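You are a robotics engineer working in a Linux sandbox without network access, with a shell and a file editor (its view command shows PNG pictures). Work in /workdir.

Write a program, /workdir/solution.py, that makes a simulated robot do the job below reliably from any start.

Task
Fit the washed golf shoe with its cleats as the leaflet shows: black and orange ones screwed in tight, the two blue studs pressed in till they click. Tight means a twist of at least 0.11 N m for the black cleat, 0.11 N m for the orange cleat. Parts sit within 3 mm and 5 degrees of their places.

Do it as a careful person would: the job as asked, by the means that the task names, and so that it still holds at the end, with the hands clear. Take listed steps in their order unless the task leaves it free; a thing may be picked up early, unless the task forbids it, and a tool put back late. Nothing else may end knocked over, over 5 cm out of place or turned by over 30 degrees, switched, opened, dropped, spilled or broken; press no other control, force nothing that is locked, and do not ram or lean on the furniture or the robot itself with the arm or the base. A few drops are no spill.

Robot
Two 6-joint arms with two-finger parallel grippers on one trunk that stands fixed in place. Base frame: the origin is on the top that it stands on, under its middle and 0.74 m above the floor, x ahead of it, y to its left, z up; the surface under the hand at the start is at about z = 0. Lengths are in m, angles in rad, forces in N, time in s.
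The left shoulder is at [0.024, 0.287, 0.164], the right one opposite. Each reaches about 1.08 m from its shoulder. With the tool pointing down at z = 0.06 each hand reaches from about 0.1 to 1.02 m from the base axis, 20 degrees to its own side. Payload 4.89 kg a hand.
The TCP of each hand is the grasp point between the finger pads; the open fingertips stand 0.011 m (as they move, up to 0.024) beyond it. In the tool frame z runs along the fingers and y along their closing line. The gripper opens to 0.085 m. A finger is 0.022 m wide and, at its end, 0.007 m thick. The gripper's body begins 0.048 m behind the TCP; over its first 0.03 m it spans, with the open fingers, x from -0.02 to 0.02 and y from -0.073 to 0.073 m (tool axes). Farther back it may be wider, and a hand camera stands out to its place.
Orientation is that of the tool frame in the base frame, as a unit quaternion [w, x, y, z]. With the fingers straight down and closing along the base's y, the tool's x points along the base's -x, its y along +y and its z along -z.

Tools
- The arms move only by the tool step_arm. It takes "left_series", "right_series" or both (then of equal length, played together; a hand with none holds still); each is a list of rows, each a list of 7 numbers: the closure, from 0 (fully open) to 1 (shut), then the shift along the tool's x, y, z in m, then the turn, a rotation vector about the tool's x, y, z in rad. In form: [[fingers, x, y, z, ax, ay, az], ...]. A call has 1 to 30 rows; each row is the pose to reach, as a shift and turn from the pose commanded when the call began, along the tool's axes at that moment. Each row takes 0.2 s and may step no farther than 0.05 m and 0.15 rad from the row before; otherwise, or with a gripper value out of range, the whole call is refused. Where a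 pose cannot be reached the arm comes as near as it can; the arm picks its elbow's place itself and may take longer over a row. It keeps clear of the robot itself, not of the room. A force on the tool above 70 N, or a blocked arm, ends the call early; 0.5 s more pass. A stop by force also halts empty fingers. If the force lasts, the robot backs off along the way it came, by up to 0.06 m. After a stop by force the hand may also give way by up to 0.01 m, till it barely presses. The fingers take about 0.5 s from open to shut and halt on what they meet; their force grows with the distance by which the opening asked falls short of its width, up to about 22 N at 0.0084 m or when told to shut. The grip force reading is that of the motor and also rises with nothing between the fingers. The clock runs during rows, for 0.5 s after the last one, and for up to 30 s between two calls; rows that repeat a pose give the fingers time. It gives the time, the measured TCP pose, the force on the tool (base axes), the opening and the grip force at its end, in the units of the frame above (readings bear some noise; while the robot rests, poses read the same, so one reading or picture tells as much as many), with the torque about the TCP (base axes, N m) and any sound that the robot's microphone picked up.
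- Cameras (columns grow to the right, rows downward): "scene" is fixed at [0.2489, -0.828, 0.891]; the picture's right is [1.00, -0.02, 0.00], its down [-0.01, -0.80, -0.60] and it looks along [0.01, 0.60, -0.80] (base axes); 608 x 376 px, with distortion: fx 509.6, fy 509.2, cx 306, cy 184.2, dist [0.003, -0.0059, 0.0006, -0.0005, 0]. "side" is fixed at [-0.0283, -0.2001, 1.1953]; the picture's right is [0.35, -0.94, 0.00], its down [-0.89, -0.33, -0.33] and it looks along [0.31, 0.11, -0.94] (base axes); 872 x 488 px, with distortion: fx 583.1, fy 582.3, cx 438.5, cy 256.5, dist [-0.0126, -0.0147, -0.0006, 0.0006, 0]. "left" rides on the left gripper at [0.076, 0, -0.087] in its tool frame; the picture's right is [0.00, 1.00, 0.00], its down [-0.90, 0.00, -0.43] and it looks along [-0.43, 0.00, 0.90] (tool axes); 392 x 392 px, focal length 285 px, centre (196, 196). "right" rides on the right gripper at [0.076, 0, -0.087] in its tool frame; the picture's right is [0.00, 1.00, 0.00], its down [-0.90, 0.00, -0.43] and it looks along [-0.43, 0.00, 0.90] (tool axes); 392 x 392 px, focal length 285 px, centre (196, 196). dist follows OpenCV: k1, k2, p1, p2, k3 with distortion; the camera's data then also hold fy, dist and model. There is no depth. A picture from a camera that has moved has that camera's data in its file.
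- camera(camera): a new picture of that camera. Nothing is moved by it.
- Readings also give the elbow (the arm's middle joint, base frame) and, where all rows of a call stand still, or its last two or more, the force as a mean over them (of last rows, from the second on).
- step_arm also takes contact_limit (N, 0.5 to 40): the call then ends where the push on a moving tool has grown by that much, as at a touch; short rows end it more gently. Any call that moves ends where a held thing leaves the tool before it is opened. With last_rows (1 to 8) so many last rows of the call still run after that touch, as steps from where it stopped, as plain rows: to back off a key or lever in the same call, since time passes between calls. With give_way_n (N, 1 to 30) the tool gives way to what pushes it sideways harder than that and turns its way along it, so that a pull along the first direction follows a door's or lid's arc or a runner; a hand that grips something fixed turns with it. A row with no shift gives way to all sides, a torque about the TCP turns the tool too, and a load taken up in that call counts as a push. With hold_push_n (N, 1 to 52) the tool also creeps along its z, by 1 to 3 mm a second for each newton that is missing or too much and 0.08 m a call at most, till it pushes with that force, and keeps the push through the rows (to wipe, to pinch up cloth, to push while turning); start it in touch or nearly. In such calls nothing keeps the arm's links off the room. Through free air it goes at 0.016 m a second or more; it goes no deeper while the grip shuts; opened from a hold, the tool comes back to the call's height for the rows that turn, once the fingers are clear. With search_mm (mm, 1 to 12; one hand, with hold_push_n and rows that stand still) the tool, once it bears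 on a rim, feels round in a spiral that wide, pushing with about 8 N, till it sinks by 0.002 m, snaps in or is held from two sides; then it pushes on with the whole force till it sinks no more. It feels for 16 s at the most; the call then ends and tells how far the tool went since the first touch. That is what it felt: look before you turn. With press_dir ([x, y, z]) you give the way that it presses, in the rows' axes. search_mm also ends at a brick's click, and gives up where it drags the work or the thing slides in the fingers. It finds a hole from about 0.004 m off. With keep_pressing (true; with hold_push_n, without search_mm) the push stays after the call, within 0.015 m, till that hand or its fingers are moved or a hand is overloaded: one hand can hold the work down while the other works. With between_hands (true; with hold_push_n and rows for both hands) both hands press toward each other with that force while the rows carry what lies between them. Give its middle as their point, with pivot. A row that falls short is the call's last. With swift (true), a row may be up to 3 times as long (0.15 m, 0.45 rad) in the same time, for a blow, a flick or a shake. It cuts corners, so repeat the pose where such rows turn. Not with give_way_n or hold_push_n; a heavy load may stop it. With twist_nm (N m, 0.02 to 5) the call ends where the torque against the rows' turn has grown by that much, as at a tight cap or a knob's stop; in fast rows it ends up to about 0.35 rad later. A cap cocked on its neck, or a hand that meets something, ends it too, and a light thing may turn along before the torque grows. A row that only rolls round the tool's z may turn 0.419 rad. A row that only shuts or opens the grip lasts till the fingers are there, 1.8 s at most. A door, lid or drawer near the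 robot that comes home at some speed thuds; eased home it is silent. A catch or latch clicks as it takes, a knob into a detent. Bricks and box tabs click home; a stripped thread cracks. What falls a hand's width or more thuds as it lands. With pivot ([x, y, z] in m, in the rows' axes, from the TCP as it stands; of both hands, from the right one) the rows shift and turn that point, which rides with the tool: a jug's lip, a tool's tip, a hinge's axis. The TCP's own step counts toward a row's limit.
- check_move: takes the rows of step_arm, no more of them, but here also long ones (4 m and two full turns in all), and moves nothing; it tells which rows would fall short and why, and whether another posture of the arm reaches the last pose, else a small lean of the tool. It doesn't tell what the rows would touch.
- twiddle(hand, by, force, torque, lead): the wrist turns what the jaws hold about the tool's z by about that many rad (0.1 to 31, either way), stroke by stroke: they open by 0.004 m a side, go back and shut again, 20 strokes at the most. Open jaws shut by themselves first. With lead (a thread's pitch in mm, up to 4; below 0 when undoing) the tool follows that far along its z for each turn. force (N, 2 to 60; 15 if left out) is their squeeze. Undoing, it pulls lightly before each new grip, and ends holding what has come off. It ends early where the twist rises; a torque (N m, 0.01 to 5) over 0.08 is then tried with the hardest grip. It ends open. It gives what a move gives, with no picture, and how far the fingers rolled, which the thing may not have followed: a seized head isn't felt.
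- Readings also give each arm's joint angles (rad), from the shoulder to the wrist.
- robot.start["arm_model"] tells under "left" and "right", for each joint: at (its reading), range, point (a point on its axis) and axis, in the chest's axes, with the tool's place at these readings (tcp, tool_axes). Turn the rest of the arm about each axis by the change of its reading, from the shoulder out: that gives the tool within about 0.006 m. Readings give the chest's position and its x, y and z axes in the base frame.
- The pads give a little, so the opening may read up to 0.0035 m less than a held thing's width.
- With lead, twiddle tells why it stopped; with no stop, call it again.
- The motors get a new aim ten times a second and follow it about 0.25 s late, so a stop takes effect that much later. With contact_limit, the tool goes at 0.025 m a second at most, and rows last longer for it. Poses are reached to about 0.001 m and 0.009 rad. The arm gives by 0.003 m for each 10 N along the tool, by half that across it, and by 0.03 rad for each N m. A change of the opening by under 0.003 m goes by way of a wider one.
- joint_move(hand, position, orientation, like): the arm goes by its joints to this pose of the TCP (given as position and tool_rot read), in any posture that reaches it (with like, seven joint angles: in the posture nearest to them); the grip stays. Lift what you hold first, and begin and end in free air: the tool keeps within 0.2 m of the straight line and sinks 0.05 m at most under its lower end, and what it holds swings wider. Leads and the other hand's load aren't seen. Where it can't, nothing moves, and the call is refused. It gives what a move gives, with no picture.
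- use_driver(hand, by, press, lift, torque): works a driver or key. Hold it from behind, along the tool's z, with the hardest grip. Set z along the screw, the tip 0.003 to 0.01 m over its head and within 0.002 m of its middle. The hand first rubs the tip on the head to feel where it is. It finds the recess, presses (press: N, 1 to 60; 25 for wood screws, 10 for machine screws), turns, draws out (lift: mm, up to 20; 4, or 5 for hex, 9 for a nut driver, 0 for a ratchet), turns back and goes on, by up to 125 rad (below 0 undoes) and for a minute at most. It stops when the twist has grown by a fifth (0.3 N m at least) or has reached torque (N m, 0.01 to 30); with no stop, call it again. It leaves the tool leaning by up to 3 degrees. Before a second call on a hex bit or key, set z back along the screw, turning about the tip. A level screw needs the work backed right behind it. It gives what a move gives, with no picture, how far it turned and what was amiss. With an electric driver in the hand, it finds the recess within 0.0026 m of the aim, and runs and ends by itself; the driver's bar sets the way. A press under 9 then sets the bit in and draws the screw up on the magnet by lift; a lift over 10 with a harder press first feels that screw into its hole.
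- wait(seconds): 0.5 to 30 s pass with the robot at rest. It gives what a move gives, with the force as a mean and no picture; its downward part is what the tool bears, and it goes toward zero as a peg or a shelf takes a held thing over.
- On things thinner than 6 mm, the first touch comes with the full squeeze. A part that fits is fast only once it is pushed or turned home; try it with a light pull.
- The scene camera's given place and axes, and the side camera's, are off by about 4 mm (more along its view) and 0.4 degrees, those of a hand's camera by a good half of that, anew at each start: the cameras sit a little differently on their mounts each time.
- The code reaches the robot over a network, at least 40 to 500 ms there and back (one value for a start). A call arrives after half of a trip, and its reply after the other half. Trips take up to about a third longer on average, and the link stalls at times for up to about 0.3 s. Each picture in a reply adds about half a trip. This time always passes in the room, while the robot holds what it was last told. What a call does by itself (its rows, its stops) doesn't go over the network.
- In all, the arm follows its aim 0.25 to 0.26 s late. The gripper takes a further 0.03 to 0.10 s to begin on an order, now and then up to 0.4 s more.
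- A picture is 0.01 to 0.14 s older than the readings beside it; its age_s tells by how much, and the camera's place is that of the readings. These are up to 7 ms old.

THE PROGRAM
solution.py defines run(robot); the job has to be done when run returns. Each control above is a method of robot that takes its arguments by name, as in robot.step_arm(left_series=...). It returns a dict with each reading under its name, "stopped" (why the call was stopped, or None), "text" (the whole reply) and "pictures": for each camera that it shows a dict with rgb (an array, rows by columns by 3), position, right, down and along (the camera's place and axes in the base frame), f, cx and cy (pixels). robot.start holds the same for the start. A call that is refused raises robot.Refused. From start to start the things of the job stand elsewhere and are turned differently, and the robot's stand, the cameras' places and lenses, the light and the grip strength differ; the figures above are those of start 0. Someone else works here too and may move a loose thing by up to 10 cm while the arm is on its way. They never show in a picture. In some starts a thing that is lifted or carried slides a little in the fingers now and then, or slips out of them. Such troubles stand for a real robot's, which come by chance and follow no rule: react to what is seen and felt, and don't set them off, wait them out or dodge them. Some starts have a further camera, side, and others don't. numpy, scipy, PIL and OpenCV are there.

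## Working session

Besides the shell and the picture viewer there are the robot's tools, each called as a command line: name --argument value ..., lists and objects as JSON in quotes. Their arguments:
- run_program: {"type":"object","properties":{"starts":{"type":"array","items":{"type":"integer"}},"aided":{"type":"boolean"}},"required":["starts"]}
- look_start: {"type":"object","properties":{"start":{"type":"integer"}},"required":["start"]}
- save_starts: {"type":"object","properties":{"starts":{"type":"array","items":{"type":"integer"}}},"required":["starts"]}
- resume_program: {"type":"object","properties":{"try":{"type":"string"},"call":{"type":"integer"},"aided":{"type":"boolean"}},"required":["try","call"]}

Start 0 reads:
clock: 0.0
left_position: [0.5406, 0.1501, 0.3551]
left_tool_rot: [0.0, 0.0, 1.0, 0.0]
left_wrist_force: [0.1, 0.6, -0.6]
left_wrist_torque: [0.0, -0.01, 0.0]
left_opening: 0.0854
left_grasp_force: 0.1
left_joint angles: [0.265, 0.101, 0.0, 1.443, 1.545, 1.571, 0.267]
left_elbow: [0.0995, 0.3985, 0.5876]
right_position: [0.4885, -0.2765, 0.45]
right_tool_rot: [0.0, 0.0, 1.0, 0.0]
right_wrist_force: [-0.4, -0.5, 0.3]
right_wrist_torque: [0.01, -0.02, 0.03]
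right_opening: 0.0853
right_grasp_force: 0.0
right_joint angles: [0.023, -0.108, 0.0, 1.407, 1.299, 1.571, 0.023]
right_elbow: [0.0144, -0.414, 0.586]
chest position: [0.0001, -0.0002, 0.1641]
chest axes: [[1.0, 0.0, 0.0], [0.0, 1.0, 0.0], [0.0, 0.0, 1.0]]
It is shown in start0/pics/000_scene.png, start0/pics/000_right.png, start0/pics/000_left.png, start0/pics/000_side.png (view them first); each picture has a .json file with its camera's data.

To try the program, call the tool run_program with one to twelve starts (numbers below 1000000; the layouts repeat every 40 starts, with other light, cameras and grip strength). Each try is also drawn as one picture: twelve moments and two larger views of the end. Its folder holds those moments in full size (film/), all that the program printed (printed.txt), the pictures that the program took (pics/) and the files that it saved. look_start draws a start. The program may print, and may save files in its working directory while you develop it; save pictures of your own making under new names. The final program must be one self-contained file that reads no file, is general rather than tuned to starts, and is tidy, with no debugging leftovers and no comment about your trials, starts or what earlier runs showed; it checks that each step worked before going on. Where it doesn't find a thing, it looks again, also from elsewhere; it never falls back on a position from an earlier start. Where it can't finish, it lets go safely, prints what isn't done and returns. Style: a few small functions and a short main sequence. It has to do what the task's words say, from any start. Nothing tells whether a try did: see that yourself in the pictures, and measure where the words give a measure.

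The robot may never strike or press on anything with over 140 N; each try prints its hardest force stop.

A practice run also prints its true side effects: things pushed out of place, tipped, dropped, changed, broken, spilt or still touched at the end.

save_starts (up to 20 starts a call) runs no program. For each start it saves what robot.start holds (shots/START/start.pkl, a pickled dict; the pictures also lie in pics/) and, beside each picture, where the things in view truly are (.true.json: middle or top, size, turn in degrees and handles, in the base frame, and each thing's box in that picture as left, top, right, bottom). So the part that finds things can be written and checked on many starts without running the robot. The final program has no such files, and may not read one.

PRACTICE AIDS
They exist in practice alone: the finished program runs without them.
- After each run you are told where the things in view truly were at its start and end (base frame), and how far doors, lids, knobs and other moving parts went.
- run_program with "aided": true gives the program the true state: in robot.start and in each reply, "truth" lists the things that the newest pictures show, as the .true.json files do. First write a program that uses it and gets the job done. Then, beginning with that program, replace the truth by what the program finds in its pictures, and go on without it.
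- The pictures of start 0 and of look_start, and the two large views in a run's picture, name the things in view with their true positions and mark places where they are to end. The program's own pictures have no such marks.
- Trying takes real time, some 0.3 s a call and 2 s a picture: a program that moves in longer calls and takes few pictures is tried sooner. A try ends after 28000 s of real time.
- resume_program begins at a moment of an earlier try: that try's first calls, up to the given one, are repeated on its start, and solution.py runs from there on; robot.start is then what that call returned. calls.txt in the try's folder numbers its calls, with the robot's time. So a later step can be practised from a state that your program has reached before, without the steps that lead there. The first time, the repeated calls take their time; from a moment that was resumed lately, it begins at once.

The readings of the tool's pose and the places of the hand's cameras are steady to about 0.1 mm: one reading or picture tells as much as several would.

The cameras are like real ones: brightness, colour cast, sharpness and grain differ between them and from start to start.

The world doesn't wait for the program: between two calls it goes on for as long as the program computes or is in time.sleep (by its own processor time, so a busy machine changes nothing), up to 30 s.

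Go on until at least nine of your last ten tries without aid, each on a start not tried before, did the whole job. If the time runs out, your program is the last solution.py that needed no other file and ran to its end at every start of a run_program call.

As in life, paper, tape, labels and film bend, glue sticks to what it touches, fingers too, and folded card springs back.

```bash
cd /workdir; ls -laR . | head -50; cat start0/pics/*.json; nproc; free -g; python3 -V
```

```text
.:
total 16
drwxr-xr-x  4 agent agent 4096 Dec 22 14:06 .
drwxr-xr-x 22 root  root  4096 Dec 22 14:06 ..
drwxr-xr-x  2 agent agent 4096 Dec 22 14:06 pics
drwxr-xr-x  3 agent agent 4096 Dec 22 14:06 start0

./pics:
total 8
drwxr-xr-x 2 agent agent 4096 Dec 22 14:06 .
drwxr-xr-x 4 agent agent 4096 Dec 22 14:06 ..

./start0:
total 12
drwxr-xr-x 3 agent agent 4096 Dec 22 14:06 .
drwxr-xr-x 4 agent agent 4096 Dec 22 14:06 ..
drwxr-xr-x 2 agent agent 4096 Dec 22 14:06 pics

./start0/pics:
total 1248
drwxr-xr-x 2 agent agent   4096 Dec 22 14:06 .
drwxr-xr-x 3 agent agent   4096 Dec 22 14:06 ..
-rw-r--r-- 1 agent agent    195 Jan  1  1970 000_left.json
-rw-r--r-- 1 agent agent 176045 Jan  1  1970 000_left.png
-rw-r--r-- 1 agent agent    194 Jan  1  1970 000_right.json
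-rw-r--r-- 1 agent agent 199795 Jan  1  1970 000_right.png
-rw-r--r-- 1 agent agent    274 Jan  1  1970 000_scene.json
-rw-r--r-- 1 agent agent 319804 Jan  1  1970 000_scene.png
-rw-r--r-- 1 agent agent    280 Jan  1  1970 000_side.json
-rw-r--r-- 1 agent agent 551430 Jan  1  1970 000_side.png
{"position": [0.466, 0.1496, 0.4423], "right": [-0.0016, 1.0, -0.0004], "down": [0.9039, 0.0016, 0.4278], "along": [0.4278, 0.0003, -0.9039], "f": 284.6, "cx": 196.0, "cy": 196.0, "age_s": 0.013}{"position": [0.4128, -0.2757, 0.5363], "right": [-0.0013, 1.0, 0.0001], "down": [0.9039, 0.0012, 0.428], "along": [0.428, 0.0006, -0.9039], "f": 284.6, "cx": 196.0, "cy": 196.0, "age_s": 0.033}{"position": [0.2489, -0.828, 0.891], "right": [0.9999, -0.0156, 0.0], "down": [-0.0125, -0.7979, -0.6026], "along": [0.0094, 0.6025, -0.798], "f": 509.6, "cx": 306.0, "cy": 184.2, "fy": 509.2, "dist": [0.003, -0.0059, 0.0006, -0.0005, 0], "model": "radial", "age_s": 0.129}{"position": [-0.0283, -0.2001, 1.1953], "right": [0.3452, -0.9385, 0.0], "down": [-0.8858, -0.3258, -0.3304], "along": [0.3101, 0.1141, -0.9438], "f": 583.1, "cx": 438.5, "cy": 256.5, "fy": 582.3, "dist": [-0.0126, -0.0147, -0.0006, 0.0006, 0], "model": "radial", "age_s": 0.072}2
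               total        used        free      shared  buff/cache   available
Mem:               3           0           3           0           0           3
Swap:              0           0           0
Python 3.13.15
```

View /workdir/start0/pics/000_scene.png

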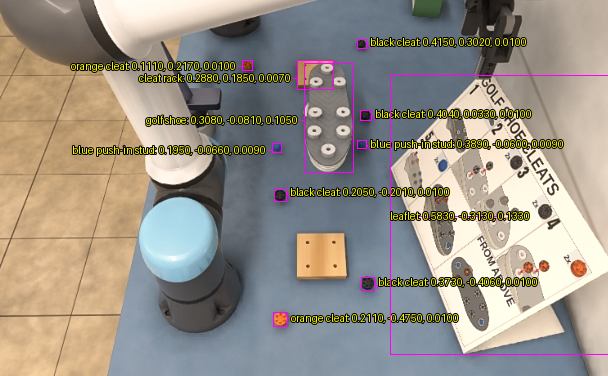

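View /workdir/start0/pics/000_side.png

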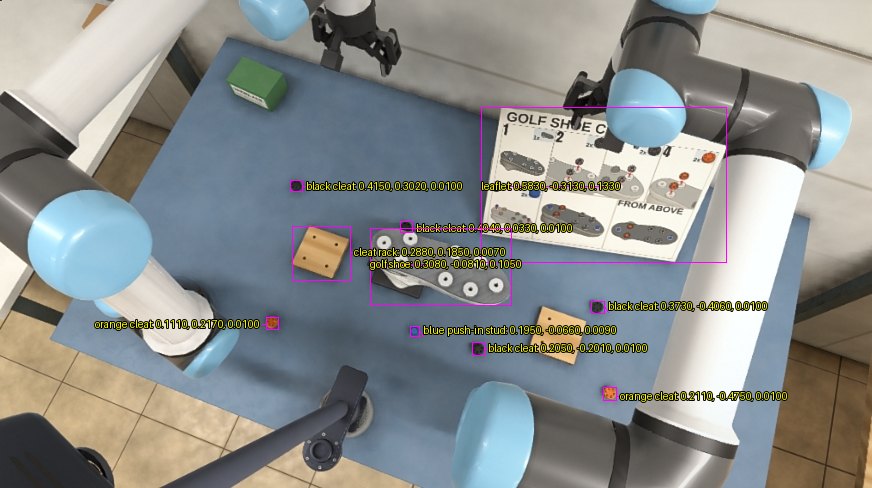

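View /workdir/start0/pics/000_left.png

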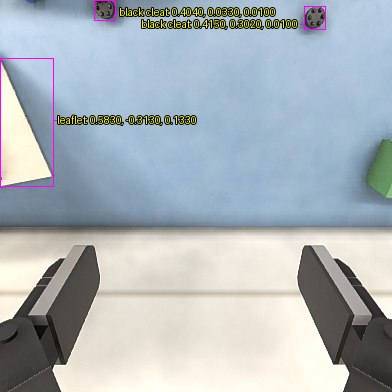

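View /workdir/start0/pics/000_right.png

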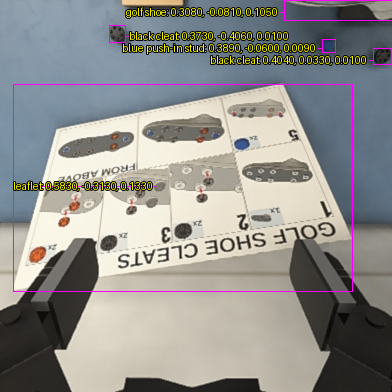

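save_starts --starts '[0,1,2,3,4,5,6,7,8,9,10,11,12,13,14,15,16,17,18,19]'

```text
shots/0: start.pkl, pics/000_scene.true.json, pics/000_right.true.json, pics/000_left.true.json, pics/000_side.true.json
shots/1: start.pkl, pics/000_scene.true.json, pics/000_right.true.json, pics/000_left.true.json, pics/000_side.true.json
shots/2: start.pkl, pics/000_scene.true.json, pics/000_right.true.json, pics/000_left.true.json, pics/000_side.true.json
shots/3: start.pkl, pics/000_scene.true.json, pics/000_right.true.json, pics/000_left.true.json, pics/000_side.true.json
shots/4: start.pkl, pics/000_scene.true.json, pics/000_right.true.json, pics/000_left.true.json, pics/000_side.true.json
shots/5: start.pkl, pics/000_scene.true.json, pics/000_right.true.json, pics/000_left.true.json, pics/000_side.true.json
shots/6: start.pkl, pics/000_scene.true.json, pics/000_right.true.json, pics/000_left.true.json, pics/000_side.true.json
shots/7: start.pkl, pics/000_scene.true.json, pics/000_right.true.json, pics/000_left.true.json, pics/000_side.true.json
shots/8: start.pkl, pics/000_scene.true.json, pics/000_right.true.json, pics/000_left.true.json, pics/000_side.true.json
shots/9: start.pkl, pics/000_scene.true.json, pics/000_right.true.json, pics/000_left.true.json, pics/000_side.true.json
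shots/10: start.pkl, pics/000_scene.true.json, pics/000_right.true.json, pics/000_left.true.json, pics/000_side.true.json
shots/11: start.pkl, pics/000_scene.true.json, pics/000_right.true.json, pics/000_left.true.json, pics/000_side.true.json
shots/12: start.pkl, pics/000_scene.true.json, pics/000_right.true.json, pics/000_left.true.json, pics/000_side.true.json
shots/13: start.pkl, pics/000_scene.true.json, pics/000_right.true.json, pics/000_left.true.json, pics/000_side.true.json
shots/14: start.pkl, pics/000_scene.true.json, pics/000_right.true.json, pics/000_left.true.json, pics/000_side.true.json
shots/15: start.pkl, pics/000_scene.true.json, pics/000_right.true.json, pics/000_left.true.json, pics/000_side.true.json
shots/16: start.pkl, pics/000_scene.true.json, pics/000_right.true.json, pics/000_left.true.json, pics/000_side.true.json
shots/17: start.pkl, pics/000_scene.true.json, pics/000_right.true.json, pics/000_left.true.json, pics/000_side.true.json
shots/18: start.pkl, pics/000_scene.true.json, pics/000_right.true.json, pics/000_left.true.json, pics/000_side.true.json
shots/19: start.pkl, pics/000_scene.true.json, pics/000_right.true.json, pics/000_left.true.json, pics/000_side.true.json
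```

```bash
cd /workdir; ls -R shots | head -40; cat shots/0/pics/*scene*.true.json; python3 -c "
import pickle
d=pickle.load(open('shots/0/start.pkl','rb'))
for k,v in d.items():
    if k!='pictures': print(k,repr(v))
for k,v in d['pictures'].items(): print(k,{a:b for a,b in v.items() if a!='rgb'})
"; pip list 2>/dev/null
```

```text
shots:
0
1
10
11
12
13
14
15
16
17
18
19
2
3
4
5
6
7
8
9

shots/0:
pics
start.pkl

shots/0/pics:
000_left.json
000_left.png
000_left.true.json
000_right.json
000_right.png
000_right.true.json
000_scene.json
000_scene.png
000_scene.true.json
000_side.json
000_side.png
000_side.true.json

{"time_s": 0.0, "things": [{"name": "black cleat", "centre": [0.404, 0.033, 0.01], "size": [0.024, 0.024, 0.019], "yaw": -85.0, "tilt": 0, "foot_top_z": [0.0, 0.019], "box": [360, 110, 371, 120]}, {"name": "black cleat", "centre": [0.415, 0.302, 0.01], "size": [0.024, 0.024, 0.019], "yaw": -26.0, "tilt": 0, "foot_top_z": [0.0, 0.019], "box": [357, 39, 366, 48]}, {"name": "black cleat", "centre": [0.205, -0.201, 0.01], "size": [0.024, 0.024, 0.019], "yaw": 10.0, "tilt": 0, "foot_top_z": [0.0, 0.019], "box": [274, 189, 286, 201]}, {"name": "black cleat", "centre": [0.373, -0.406, 0.01], "size": [0.024, 0.024, 0.019], "yaw": 133.0, "tilt": 0, "foot_top_z": [0.0, 0.019], "box": [361, 277, 374, 290]}, {"name": "orange cleat", "centre": [0.111, 0.217, 0.01], "size": [0.024, 0.024, 0.019], "yaw": -65.0, "tilt": 0, "foot_top_z": [0.0, 0.019], "box": [242, 60, 252, 70]}, {"name": "orange cleat", "centre": [0.211, -0.475, 0.01], "size": [0.024, 0.024, 0.019], "yaw": 89.0, "tilt": 0, "foot_top_z": [0.0, 0.019], "box": [273, 312, 287, 326]}, {"name": "blue push-in stud", "centre": [0.195, -0.066, 0.009], "size": [0.018, 0.018, 0.018], "yaw": 167.0, "tilt": 0, "foot_top_z":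 [0.0, 0.018], "box": [272, 143, 281, 152]}, {"name": "blue push-in stud", "centre": [0.389, -0.06, 0.009], "size": [0.018, 0.018, 0.018], "yaw": 161.0, "tilt": 0, "foot_top_z": [0.0, 0.018], "box": [357, 140, 366, 148]}, {"name": "leaflet", "centre": [0.583, -0.313, 0.133], "size": [0.42, 0.193, 0.265], "yaw": -79.0, "tilt": 0, "foot_top_z": [0.0, 0.265], "box": [390, 75, 616, 354]}, {"name": "golf shoe", "centre": [0.308, -0.081, 0.105], "size": [0.284, 0.1, 0.106], "yaw": -90.0, "tilt": 0, "foot_top_z": [0.052, 0.158], "box": [304, 63, 353, 172]}, {"name": "cleat rack", "centre": [0.288, 0.185, 0.007], "size": [0.094, 0.094, 0.014], "yaw": -90.0, "tilt": 0, "foot_top_z": [0.0, 0.014], "box": [297, 60, 333, 89]}]}stopped None
text 'clock: 0.0\nleft_position: [0.5406, 0.1501, 0.3551]\nleft_tool_rot: [0.0, 0.0, 1.0, 0.0]\nleft_wrist_force: [0.1, 0.6, -0.6]\nleft_wrist_torque: [0.0, -0.01, 0.0]\nleft_opening: 0.0854\nleft_grasp_force: 0.1\nleft_joint angles: [0.265, 0.101, 0.0, 1.443, 1.545, 1.571, 0.267]\nleft_elbow: [0.0995, 0.3985, 0.5876]\nright_position: [0.4885, -0.2765, 0.45]\nright_tool_rot: [0.0, 0.0, 1.0, 0.0]\nright_wrist_force: [-0.4, -0.5, 0.3]\nright_wrist_torque: [0.01, -0.02, 0.03]\nright_opening: 0.0853\nright_grasp_force: 0.0\nright_joint angles: [0.023, -0.108, 0.0, 1.407, 1.299, 1.571, 0.023]\nright_elbow: [0.0144, -0.414, 0.586]\nchest position: [0.0001, -0.0002, 0.1641]\nchest axes: [[1.0, 0.0, 0.0], [0.0, 1.0, 0.0], [0.0, 0.0, 1.0]]'
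clock 0.0
left_position [0.5406, 0.1501, 0.3551]
left_tool_rot [0.0, 0.0, 1.0, 0.0]
left_wrist_force [0.1, 0.6, -0.6]
left_wrist_torque [0.0, -0.01, 0.0]
left_opening 0.0854
left_grasp_force 0.1
left_joint angles [0.265, 0.101, 0.0, 1.443, 1.545, 1.571, 0.267]
left_elbow [0.0995, 0.3985, 0.5876]
right_position [0.4885, -0.2765, 0.45]
right_tool_rot [0.0, 0.0, 1.0, 0.0]
right_wrist_force [-0.4, -0.5, 0.3]
right_wrist_torque [0.01, -0.02, 0.03]
right_opening 0.0853
right_grasp_force 0.0
right_joint angles [0.023, -0.108, 0.0, 1.407, 1.299, 1.571, 0.023]
right_elbow [0.0144, -0.414, 0.586]
chest position [0.0001, -0.0002, 0.1641]
chest axes [[1.0, 0.0, 0.0], [0.0, 1.0, 0.0], [0.0, 0.0, 1.0]]
arm_model {'left': {'at': [0.26599, 0.10088, 0.0, 1.44391, 1.54479, 1.57062, 0.26634], 'range': [[-2.96706, 2.96706], [-1.65806, 1.95477], [0.0, 0.0], [0.03491, 2.86234], [-1.15192, 4.76475], [-2.96706, 2.96706], [-3.05433, 3.05433]], 'point': [[0.06, 0.42, 0.0], [0.0237, 0.2869, 0.0], [0.0237, 0.2869, 0.0], [0.0994, 0.402, 0.4229], [0.4775, 0.299, 0.4331], [0.4441, 0.1764, 0.4331], [0.5406, 0.1501, 0.3331]], 'axis': [[0.0, 0.0, -1.0], [0.2629, 0.9648, 0.0], [0.0, 0.0, 0.0], [0.2629, 0.9648, 0.0], [-0.2629, -0.9648, 0.0], [0.9648, -0.2629, 0.0001], [-0.0001, 0.0003, 1.0]], 'slides': [False, False, False, False, False, False, False], 'tcp': [0.5406, 0.1501, 0.1911], 'tool_axes': [[-1.0, -0.0002, -0.0001], [-0.0002, 1.0, -0.0003], [0.0001, -0.0003, -1.0]]}, 'right': {'at': [0.02251, -0.10873, 0.0, 1.40708, 1.29852, 1.5708, 0.02234], 'range': [[-2.96706, 2.96706], [-1.65806, 1.95477], [0.0, 0.0], [0.03491, 2.86234], [-1.15192, 4.76475], [-2.96706, 2.96706], [-3.05433, 3.05433]], 'point': [[0.06, -0.42, 0.0], [0.0569, -0.282, 0.0], [0.0569, -0.282, 0.0], [0.0137, -0.414, 0.4225], [0.3912, -0.4055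, 0.528], [0.3883, -0.2786, 0.528], [0.4883, -0.2763, 0.428]], 'axis': [[0.0, 0.0, 1.0], [-0.0225, 0.9997, 0.0], [0.0, 0.0, 0.0], [-0.0225, 0.9997, 0.0], [0.0225, -0.9997, 0.0], [-0.9997, -0.0225, -0.0001], [0.0001, 0.0001, -1.0]], 'slides': [False, False, False, False, False, False, False], 'tcp': [0.4883, -0.2763, 0.286], 'tool_axes': [[-1.0, -0.0001, -0.0001], [-0.0001, 1.0, 0.0001], [0.0001, 0.0001, -1.0]]}}
scene {'position': array([ 0.2489, -0.828 ,  0.891 ]), 'right': array([ 0.9999, -0.0156,  0.    ]), 'down': array([-0.0125, -0.7979, -0.6026]), 'along': array([ 0.0094,  0.6025, -0.798 ]), 'f': 509.6, 'cx': 306.0, 'cy': 184.2, 'fy': 509.2, 'dist': array([ 0.003 , -0.0059,  0.0006, -0.0005,  0.    ]), 'model': 'radial', 'age_s': 0.129}
right {'position': array([ 0.4128, -0.2757,  0.5363]), 'right': array([-1.3e-03,  1.0e+00,  1.0e-04]), 'down': array([0.9039, 0.0012, 0.428 ]), 'along': array([ 4.280e-01,  6.000e-04, -9.039e-01]), 'f': 284.6, 'cx': 196.0, 'cy': 196.0, 'age_s': 0.033}
left {'position': array([0.466 , 0.1496, 0.4423]), 'right': array([-1.6e-03,  1.0e+00, -4.0e-04]), 'down': array([0.9039, 0.0016, 0.4278]), 'along': array([ 4.278e-01,  3.000e-04, -9.039e-01]), 'f': 284.6, 'cx': 196.0, 'cy': 196.0, 'age_s': 0.013}
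side {'position': array([-0.0283, -0.2001,  1.1953]), 'right': array([ 0.3452, -0.9385,  0.    ]), 'down': array([-0.8858, -0.3258, -0.3304]), 'along': array([ 0.3101,  0.1141, -0.9438]), 'f': 583.1, 'cx': 438.5, 'cy': 256.5, 'fy': 582.3, 'dist': array([-0.0126, -0.0147, -0.0006,  0.0006,  0.    ]), 'model': 'radial', 'age_s': 0.072}
```

save_starts --starts '[20,21,22,23,24,25,26,27,28,29,30,31,32,33,34,35,36,37,38,39]'

```text
shots/20: start.pkl, pics/000_scene.true.json, pics/000_right.true.json, pics/000_left.true.json, pics/000_side.true.json
shots/21: start.pkl, pics/000_scene.true.json, pics/000_right.true.json, pics/000_left.true.json, pics/000_side.true.json
shots/22: start.pkl, pics/000_scene.true.json, pics/000_right.true.json, pics/000_left.true.json, pics/000_side.true.json
shots/23: start.pkl, pics/000_scene.true.json, pics/000_right.true.json, pics/000_left.true.json, pics/000_side.true.json
shots/24: start.pkl, pics/000_scene.true.json, pics/000_right.true.json, pics/000_left.true.json, pics/000_side.true.json
shots/25: start.pkl, pics/000_scene.true.json, pics/000_right.true.json, pics/000_left.true.json, pics/000_side.true.json
shots/26: start.pkl, pics/000_scene.true.json, pics/000_right.true.json, pics/000_left.true.json, pics/000_side.true.json
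shots/27: start.pkl, pics/000_scene.true.json, pics/000_right.true.json, pics/000_left.true.json, pics/000_side.true.json
shots/28: start.pkl, pics/000_scene.true.json, pics/000_right.true.json, pics/000_left.true.json, pics/000_side.true.json
shots/29: start.pkl, pics/000_scene.true.json, pics/000_right.true.json, pics/000_left.true.json, pics/000_side.true.json
shots/30: start.pkl, pics/000_scene.true.json, pics/000_right.true.json, pics/000_left.true.json, pics/000_side.true.json
shots/31: start.pkl, pics/000_scene.true.json, pics/000_right.true.json, pics/000_left.true.json, pics/000_side.true.json
shots/32: start.pkl, pics/000_scene.true.json, pics/000_right.true.json, pics/000_left.true.json, pics/000_side.true.json
shots/33: start.pkl, pics/000_scene.true.json, pics/000_right.true.json, pics/000_left.true.json, pics/000_side.true.json
shots/34: start.pkl, pics/000_scene.true.json, pics/000_right.true.json, pics/000_left.true.json, pics/000_side.true.json
shots/35: start.pkl, pics/000_scene.true.json, pics/000_right.true.json, pics/000_left.true.json, pics/000_side.true.json
shots/36: start.pkl, pics/000_scene.true.json, pics/000_right.true.json, pics/000_left.true.json, pics/000_side.true.json
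shots/37: start.pkl, pics/000_scene.true.json, pics/000_right.true.json, pics/000_left.true.json, pics/000_side.true.json
shots/38: start.pkl, pics/000_scene.true.json, pics/000_right.true.json, pics/000_left.true.json, pics/000_side.true.json
shots/39: start.pkl, pics/000_scene.true.json, pics/000_right.true.json, pics/000_left.true.json, pics/000_side.true.json
```

```bash
cd /workdir; mkdir -p tmp; cat > tmp/mont.py <<'E'
import cv2,sys,numpy as np,glob
def mont(files,out,cols,w,h,label=True):
    rows=(len(files)+cols-1)//cols
    M=np.zeros((rows*h,cols*w,3),np.uint8)
    for i,f in enumerate(files):
        im=cv2.imread(f) if isinstance(f,str) else f
        if im is None: continue
        s=min(w/im.shape[1],h/im.shape[0])
        im=cv2.resize(im,None,fx=s,fy=s,interpolation=cv2.INTER_AREA if s<1 else cv2.INTER_CUBIC)[:h,:w]
        if label: cv2.putText(im,f[-32:] if isinstance(f,str) else str(i),(3,14),0,0.45,(0,255,255),1)
        M[i//cols*h:i//cols*h+im.shape[0],i%cols*w:i%cols*w+im.shape[1]]=im
    cv2.imwrite(out,M)
if __name__=='__main__':
    mont(sys.argv[5:],sys.argv[1],*map(int,sys.argv[2:5]))
E
python3 tmp/mont.py tmp/m.png 3 608 376 $(for i in 0 1 2 3 4 5 6 7 8 9 10 11; do echo shots/$i/pics/000_scene.png; done)
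python3 - <<'E'
import json,glob,pickle
for s in range(20):
    th={}
    for f in glob.glob(f'shots/{s}/pics/*.true.json'):
        for t in json.load(open(f))['things']:
            th[(t['name'],tuple(t['centre']))]=t
    d=pickle.load(open(f'shots/{s}/start.pkl','rb'))
    print(s,list(d['pictures']),d['left_position'],d['right_position'],d['chest position'],d['arm_model']['left']['point'][0],d['pictures']['scene']['position'],d['pictures']['scene']['rgb'].shape,d['pictures']['left']['rgb'].shape,d['pictures']['left']['f'])
    print('   ','; '.join(f"{k[0][:7]} {k[1][:2]}"+(f" {k[1][2]} {t['size']} {t['yaw']}" if k[0] in('golf shoe','leaflet') else '')+(f" tilt {t['tilt']}" if t['tilt'] else '') for k,t in sorted(th.items())))
E
```

```text
0 ['scene', 'right', 'left', 'side'] [0.5406, 0.1501, 0.3551] [0.4885, -0.2765, 0.45] [0.0001, -0.0002, 0.1641] [0.06, 0.42, 0.0] [ 0.2489 -0.828   0.891 ] (376, 608, 3) (392, 392, 3) 284.6
    black c (0.205, -0.201); black c (0.373, -0.406); black c (0.404, 0.033); black c (0.415, 0.302); blue pu (0.195, -0.066); blue pu (0.389, -0.06); cleat r (0.288, 0.185); golf sh (0.308, -0.081) 0.105 [0.284, 0.1, 0.106] -90.0; leaflet (0.583, -0.313) 0.133 [0.42, 0.193, 0.265] -79.0; orange  (0.111, 0.217); orange  (0.211, -0.475)
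1 ['scene', 'right', 'left', 'side'] [0.5606, -0.025, 0.3711] [0.2655, -0.2839, 0.4266] [0.0002, -0.0, 0.1642] [0.06, 0.42, 0.0] [-0.2166  0.1456  0.9575] (376, 608, 3) (392, 392, 3) 284.6
    black c (0.085, -0.041); black c (0.158, -0.204); black c (0.304, 0.112); black c (0.308, -0.257); blue pu (0.08, 0.026); blue pu (0.322, -0.33); golf sh (0.208, -0.131) 0.105 [0.284, 0.1, 0.106] -90.0; leaflet (0.493, -0.422) 0.133 [0.42, 0.193, 0.265] -84.0; orange  (0.305, -0.136); stud ra (0.188, -0.395)
2 ['scene', 'right', 'left', 'side'] [0.5415, 0.5524, 0.3901] [0.3876, 0.0258, 0.4315] [-0.0001, -0.0001, 0.1639] [0.06, 0.42, 0.0] [0.5144 0.1881 1.2347] (376, 608, 3) (392, 392, 3) 284.6
    black c (0.3, -0.064); black c (0.332, 0.377); black c (0.369, -0.26); black c (0.4, 0.185); blue pu (0.143, 0.247) tilt 180; blue pu (0.405, 0.033); golf sh (0.308, 0.069) 0.105 [0.284, 0.1, 0.106] -90.0; orange  (0.382, -0.313); orange  (0.476, 0.306); shoelac (0.618, 0.64)
3 ['scene', 'right', 'left', 'side'] [0.5787, 0.292, 0.3695] [0.4623, -0.1081, 0.3953] [-0.0001, 0.0, 0.1639] [0.06, 0.42, 0.0] [ 0.2538 -0.8128  0.9248] (376, 608, 3) (392, 392, 3) 284.6
    black c (0.317, -0.215) tilt 43; black c (0.392, 0.231); black c (0.407, -0.089); black c (0.461, 0.072); blue pu (0.158, -0.195); blue pu (0.437, 0.297); golf sh (0.308, 0.019) 0.105 [0.284, 0.1, 0.106] -90.0; leaflet (0.553, -0.364) 0.133 [0.42, 0.193, 0.265] -79.0; orange  (0.174, -0.042); orange  (0.256, -0.063)
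4 ['scene', 'right', 'left', 'side'] [0.3761, 0.4162, 0.4476] [0.3865, 0.0396, 0.3347] [-0.0001, 0.0001, 0.1639] [0.06, 0.42, 0.0] [0.6118 0.0522 1.1543] (376, 608, 3) (392, 392, 3) 284.6
    black c (0.174, 0.234); black c (0.206, -0.056); black c (0.381, -0.304); black c (0.425, 0.306); blue pu (0.293, -0.062); blue pu (0.495, 0.38); golf sh (0.308, 0.069) 0.105 [0.284, 0.1, 0.106] -90.0; orange  (0.196, 0.345); orange  (0.357, -0.058); stud ra (0.288, -0.195)
5 ['scene', 'right', 'left', 'side'] [0.4411, 0.1758, 0.4364] [0.5643, -0.3071, 0.407] [0.0, -0.0, 0.1638] [0.06, 0.42, 0.0] [ 0.4928 -0.0323  1.1796] (376, 608, 3) (392, 392, 3) 284.6
    black c (0.066, -0.103); black c (0.142, -0.151); black c (0.318, -0.285); black c (0.349, 0.018); blue pu (0.164, 0.237); blue pu (0.258, -0.147); golf sh (0.258, -0.081) 0.105 [0.284, 0.1, 0.106] -90.0; leaflet (0.516, -0.467) 0.133 [0.42, 0.193, 0.265] -74.0; orange  (0.135, -0.1); orange  (0.343, -0.167)
6 ['scene', 'right', 'left', 'side'] [0.4673, 0.0835, 0.3846] [0.5149, -0.3232, 0.3977] [0.0, -0.0, 0.1639] [0.06, 0.42, 0.0] [-0.1139 -0.0326  0.837 ] (376, 608, 3) (392, 392, 3) 284.6
    black c (0.081, -0.01); black c (0.178, -0.234); black c (0.301, -0.139); black c (0.335, -0.042); blue pu (0.111, -0.306); blue pu (0.278, 0.151); golf sh (0.208, -0.081) 0.105 [0.284, 0.1, 0.106] -90.0; leaflet (0.451, -0.331) 0.133 [0.42, 0.193, 0.265] -92.0; orange  (0.107, -0.175); orange  (0.238, -0.428)
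7 ['scene', 'right', 'left', 'side'] [0.5037, 0.4353, 0.3583] [0.4742, -0.0191, 0.3879] [0.0001, 0.0001, 0.164] [0.06, 0.42, 0.0] [-0.0997  0.0076  0.8405] (376, 608, 3) (392, 392, 3) 284.6
    black c (0.137, -0.166); black c (0.23, -0.053); black c (0.383, 0.025); black c (0.47, 0.197); blue pu (0.303, -0.106); blue pu (0.442, 0.28); cleat r (0.288, 0.285); golf sh (0.308, 0.019) 0.105 [0.284, 0.1, 0.106] -90.0; leaflet (0.563, -0.306) 0.133 [0.42, 0.193, 0.265] -83.0; orange  (0.163, 0.264); orange  (0.274, -0.337); shoelac (0.618, 0.59)
8 ['scene', 'right', 'left', 'side'] [0.5198, 0.5212, 0.3852] [0.3826, -0.0681, 0.4377] [-0.0001, -0.0002, 0.164] [0.06, 0.42, 0.0] [0.6273 0.5736 1.0463] (376, 608, 3) (392, 392, 3) 284.6
    black c (0.213, 0.14); black c (0.325, -0.132); black c (0.332, -0.32); black c (0.508, 0.255); blue pu (0.155, 0.183); blue pu (0.388, -0.387); golf sh (0.308, 0.019) 0.105 [0.284, 0.1, 0.106] -90.0; orange  (0.053, 0.131); orange  (0.138, -0.153); shoelac (0.618, 0.59)
9 ['scene', 'right', 'left', 'side'] [0.435, 0.1902, 0.4358] [0.5042, -0.246, 0.4087] [0.0001, -0.0001, 0.164] [0.06, 0.42, 0.0] [-0.1707 -0.0548  1.4278] (376, 608, 3) (392, 392, 3) 284.6
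    black c (0.15, -0.181); black c (0.251, 0.064) tilt 30; black c (0.401, -0.11); black c (0.405, 0.04); blue pu (0.191, -0.019); blue pu (0.28, -0.473); golf sh (0.308, -0.081) 0.105 [0.284, 0.1, 0.106] -90.0; leaflet (0.551, -0.323) 0.133 [0.42, 0.193, 0.265] -86.0; orange  (0.377, -0.431); orange  (0.384, 0.176)
10 ['scene', 'right', 'left', 'side'] [0.5289, 0.1877, 0.3681] [0.4499, -0.1519, 0.4313] [-0.0001, -0.0001, 0.164] [0.06, 0.42, 0.0] [ 0.3787 -1.1954  1.0705] (376, 608, 3) (392, 392, 3) 284.6
    black c (0.094, -0.042); black c (0.217, -0.178); black c (0.241, 0.1); black c (0.342, -0.138); blue pu (0.115, 0.241); blue pu (0.154, -0.252); cleat r (0.288, 0.185); golf sh (0.308, -0.081) 0.105 [0.284, 0.1, 0.106] -90.0; orange  (0.172, -0.119); orange  (0.489, 0.056)
11 ['scene', 'right', 'left', 'side'] [0.4777, 0.2942, 0.4425] [0.456, -0.1327, 0.3911] [-0.0002, -0.0, 0.164] [0.06, 0.42, 0.0] [-0.6889  0.4019  0.5352] (376, 608, 3) (392, 392, 3) 284.6
    black c (0.082, 0.191); black c (0.23, -0.241); black c (0.334, 0.014); black c (0.452, 0.07); blue pu (0.069, 0.137); blue pu (0.217, -0.312); golf sh (0.258, -0.131) 0.105 [0.284, 0.1, 0.106] -90.0; orange  (0.144, -0.175); orange  (0.459, -0.009); shoelac (0.568, 0.44)
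12 ['scene', 'right', 'left', 'side'] [0.503, 0.2485, 0.3779] [0.5856, -0.2501, 0.3563] [-0.0, 0.0, 0.1639] [0.06, 0.42, 0.0] [-0.1262 -0.1213  1.1276] (376, 608, 3) (392, 392, 3) 284.6
    black c (0.133, 0.275); black c (0.153, -0.229); black c (0.197, 0.037); black c (0.203, -0.214); blue pu (0.14, -0.191); blue pu (0.247, -0.101); cleat r (0.288, 0.185); golf sh (0.308, -0.081) 0.105 [0.284, 0.1, 0.106] -90.0; leaflet (0.577, -0.344) 0.133 [0.42, 0.193, 0.265] -87.0; orange  (0.297, 0.13) tilt 43; orange  (0.403, -0.126); shoelac (0.618, 0.49)
13 ['scene', 'right', 'left', 'side'] [0.4991, 0.4417, 0.3572] [0.4727, -0.0421, 0.4083] [-0.0001, -0.0001, 0.164] [0.06, 0.42, 0.0] [0.2595 0.0113 1.2384] (376, 608, 3) (392, 392, 3) 284.6
    black c (0.058, 0.231); black c (0.106, 0.315); black c (0.259, -0.149); black c (0.286, -0.07); blue pu (0.101, -0.109); blue pu (0.198, 0.111); golf sh (0.258, 0.019) 0.105 [0.284, 0.1, 0.106] -90.0; leaflet (0.499, -0.237) 0.133 [0.42, 0.193, 0.265] -88.0; orange  (0.185, 0.038); orange  (0.359, -0.376); shoelac (0.568, 0.59)
14 ['scene', 'right', 'left', 'side'] [0.487, 0.3453, 0.4153] [0.467, -0.0868, 0.3715] [0.0, -0.0001, 0.1642] [0.06, 0.42, 0.0] [-0.0949 -0.008   0.8448] (376, 608, 3) (392, 392, 3) 284.6
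    black c (0.104, -0.299); black c (0.221, -0.083); black c (0.362, 0.049) tilt 36; black c (0.371, -0.113); blue pu (0.241, -0.266); blue pu (0.416, 0.215); golf sh (0.308, -0.081) 0.105 [0.284, 0.1, 0.106] -90.0; leaflet (0.531, -0.351) 0.133 [0.42, 0.193, 0.265] -88.0; orange  (0.102, 0.208); orange  (0.187, -0.144); shoelac (0.618, 0.49)
15 ['scene', 'right', 'left', 'side'] [0.3654, 0.4258, 0.4624] [0.474, -0.0235, 0.4206] [0.0001, -0.0, 0.164] [0.06, 0.42, 0.0] [ 0.242  -0.0605  1.2644] (376, 608, 3) (392, 392, 3) 284.6
    black c (0.068, 0.088); black c (0.376, -0.239); black c (0.428, 0.167); black c (0.437, -0.057); blue pu (0.164, -0.254); golf sh (0.308, 0.019) 0.105 [0.284, 0.1, 0.106] -90.0; orange  (0.089, 0.004); orange  (0.202, 0.118)
16 ['scene', 'right', 'left', 'side'] [0.4681, 0.079, 0.3639] [0.4495, -0.3357, 0.4458] [-0.0001, -0.0, 0.1639] [0.06, 0.42, 0.0] [-0.1037 -0.0244  0.8411] (376, 608, 3) (392, 392, 3) 284.6
    black c (0.106, 0.071); black c (0.152, -0.026); black c (0.222, -0.401); black c (0.4, 0.153); blue pu (0.071, -0.208); blue pu (0.36, -0.06); golf sh (0.258, -0.031) 0.105 [0.284, 0.1, 0.106] -90.0; leaflet (0.463, -0.459) 0.133 [0.42, 0.193, 0.265] -73.0; orange  (0.341, 0.134); orange  (0.383, -0.121)
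17 ['scene', 'right', 'left', 'side'] [0.4871, 0.4691, 0.45] [0.4717, -0.0511, 0.4488] [0.0001, 0.0, 0.1638] [0.06, 0.42, 0.0] [0.2437 0.1543 1.19  ] (376, 608, 3) (392, 392, 3) 284.6
    black c (0.162, 0.056); black c (0.168, 0.124); black c (0.238, -0.021); black c (0.409, -0.19); blue pu (0.286, 0.254); blue pu (0.388, -0.034); golf sh (0.308, 0.069) 0.105 [0.284, 0.1, 0.106] -90.0; leaflet (0.603, -0.151) 0.133 [0.42, 0.193, 0.265] -91.0; orange  (0.424, -0.099); orange  (0.425, 0.41)
18 ['scene', 'right', 'left', 'side'] [0.4052, 0.6239, 0.4605] [0.3881, 0.0182, 0.439] [0.0, -0.0, 0.164] [0.06, 0.42, 0.0] [-0.0915  0.0048  0.848 ] (376, 608, 3) (392, 392, 3) 284.6
    black c (0.074, 0.027); black c (0.075, 0.2); black c (0.206, 0.353); black c (0.221, -0.349); blue pu (0.288, -0.082); blue pu (0.345, 0.2); golf sh (0.258, 0.019) 0.105 [0.284, 0.1, 0.106] -90.0; orange  (0.104, -0.06); orange  (0.368, -0.095)
19 ['scene', 'right', 'left', 'side'] [0.4871, 0.371, 0.4246] [0.4684, -0.0773, 0.3947] [-0.0001, -0.0, 0.164] [0.06, 0.42, 0.0] [-0.0743 -0.926   0.7344] (376, 608, 3) (392, 392, 3) 284.6
    black c (0.24, -0.163); black c (0.342, -0.056); black c (0.427, 0.24) tilt 43; black c (0.443, -0.012); blue pu (0.194, -0.081); blue pu (0.225, 0.124); golf sh (0.308, 0.019) 0.105 [0.284, 0.1, 0.106] -90.0; leaflet (0.501, -0.391) 0.133 [0.42, 0.193, 0.265] -99.0; orange  (0.131, 0.174); orange  (0.269, -0.068)
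```

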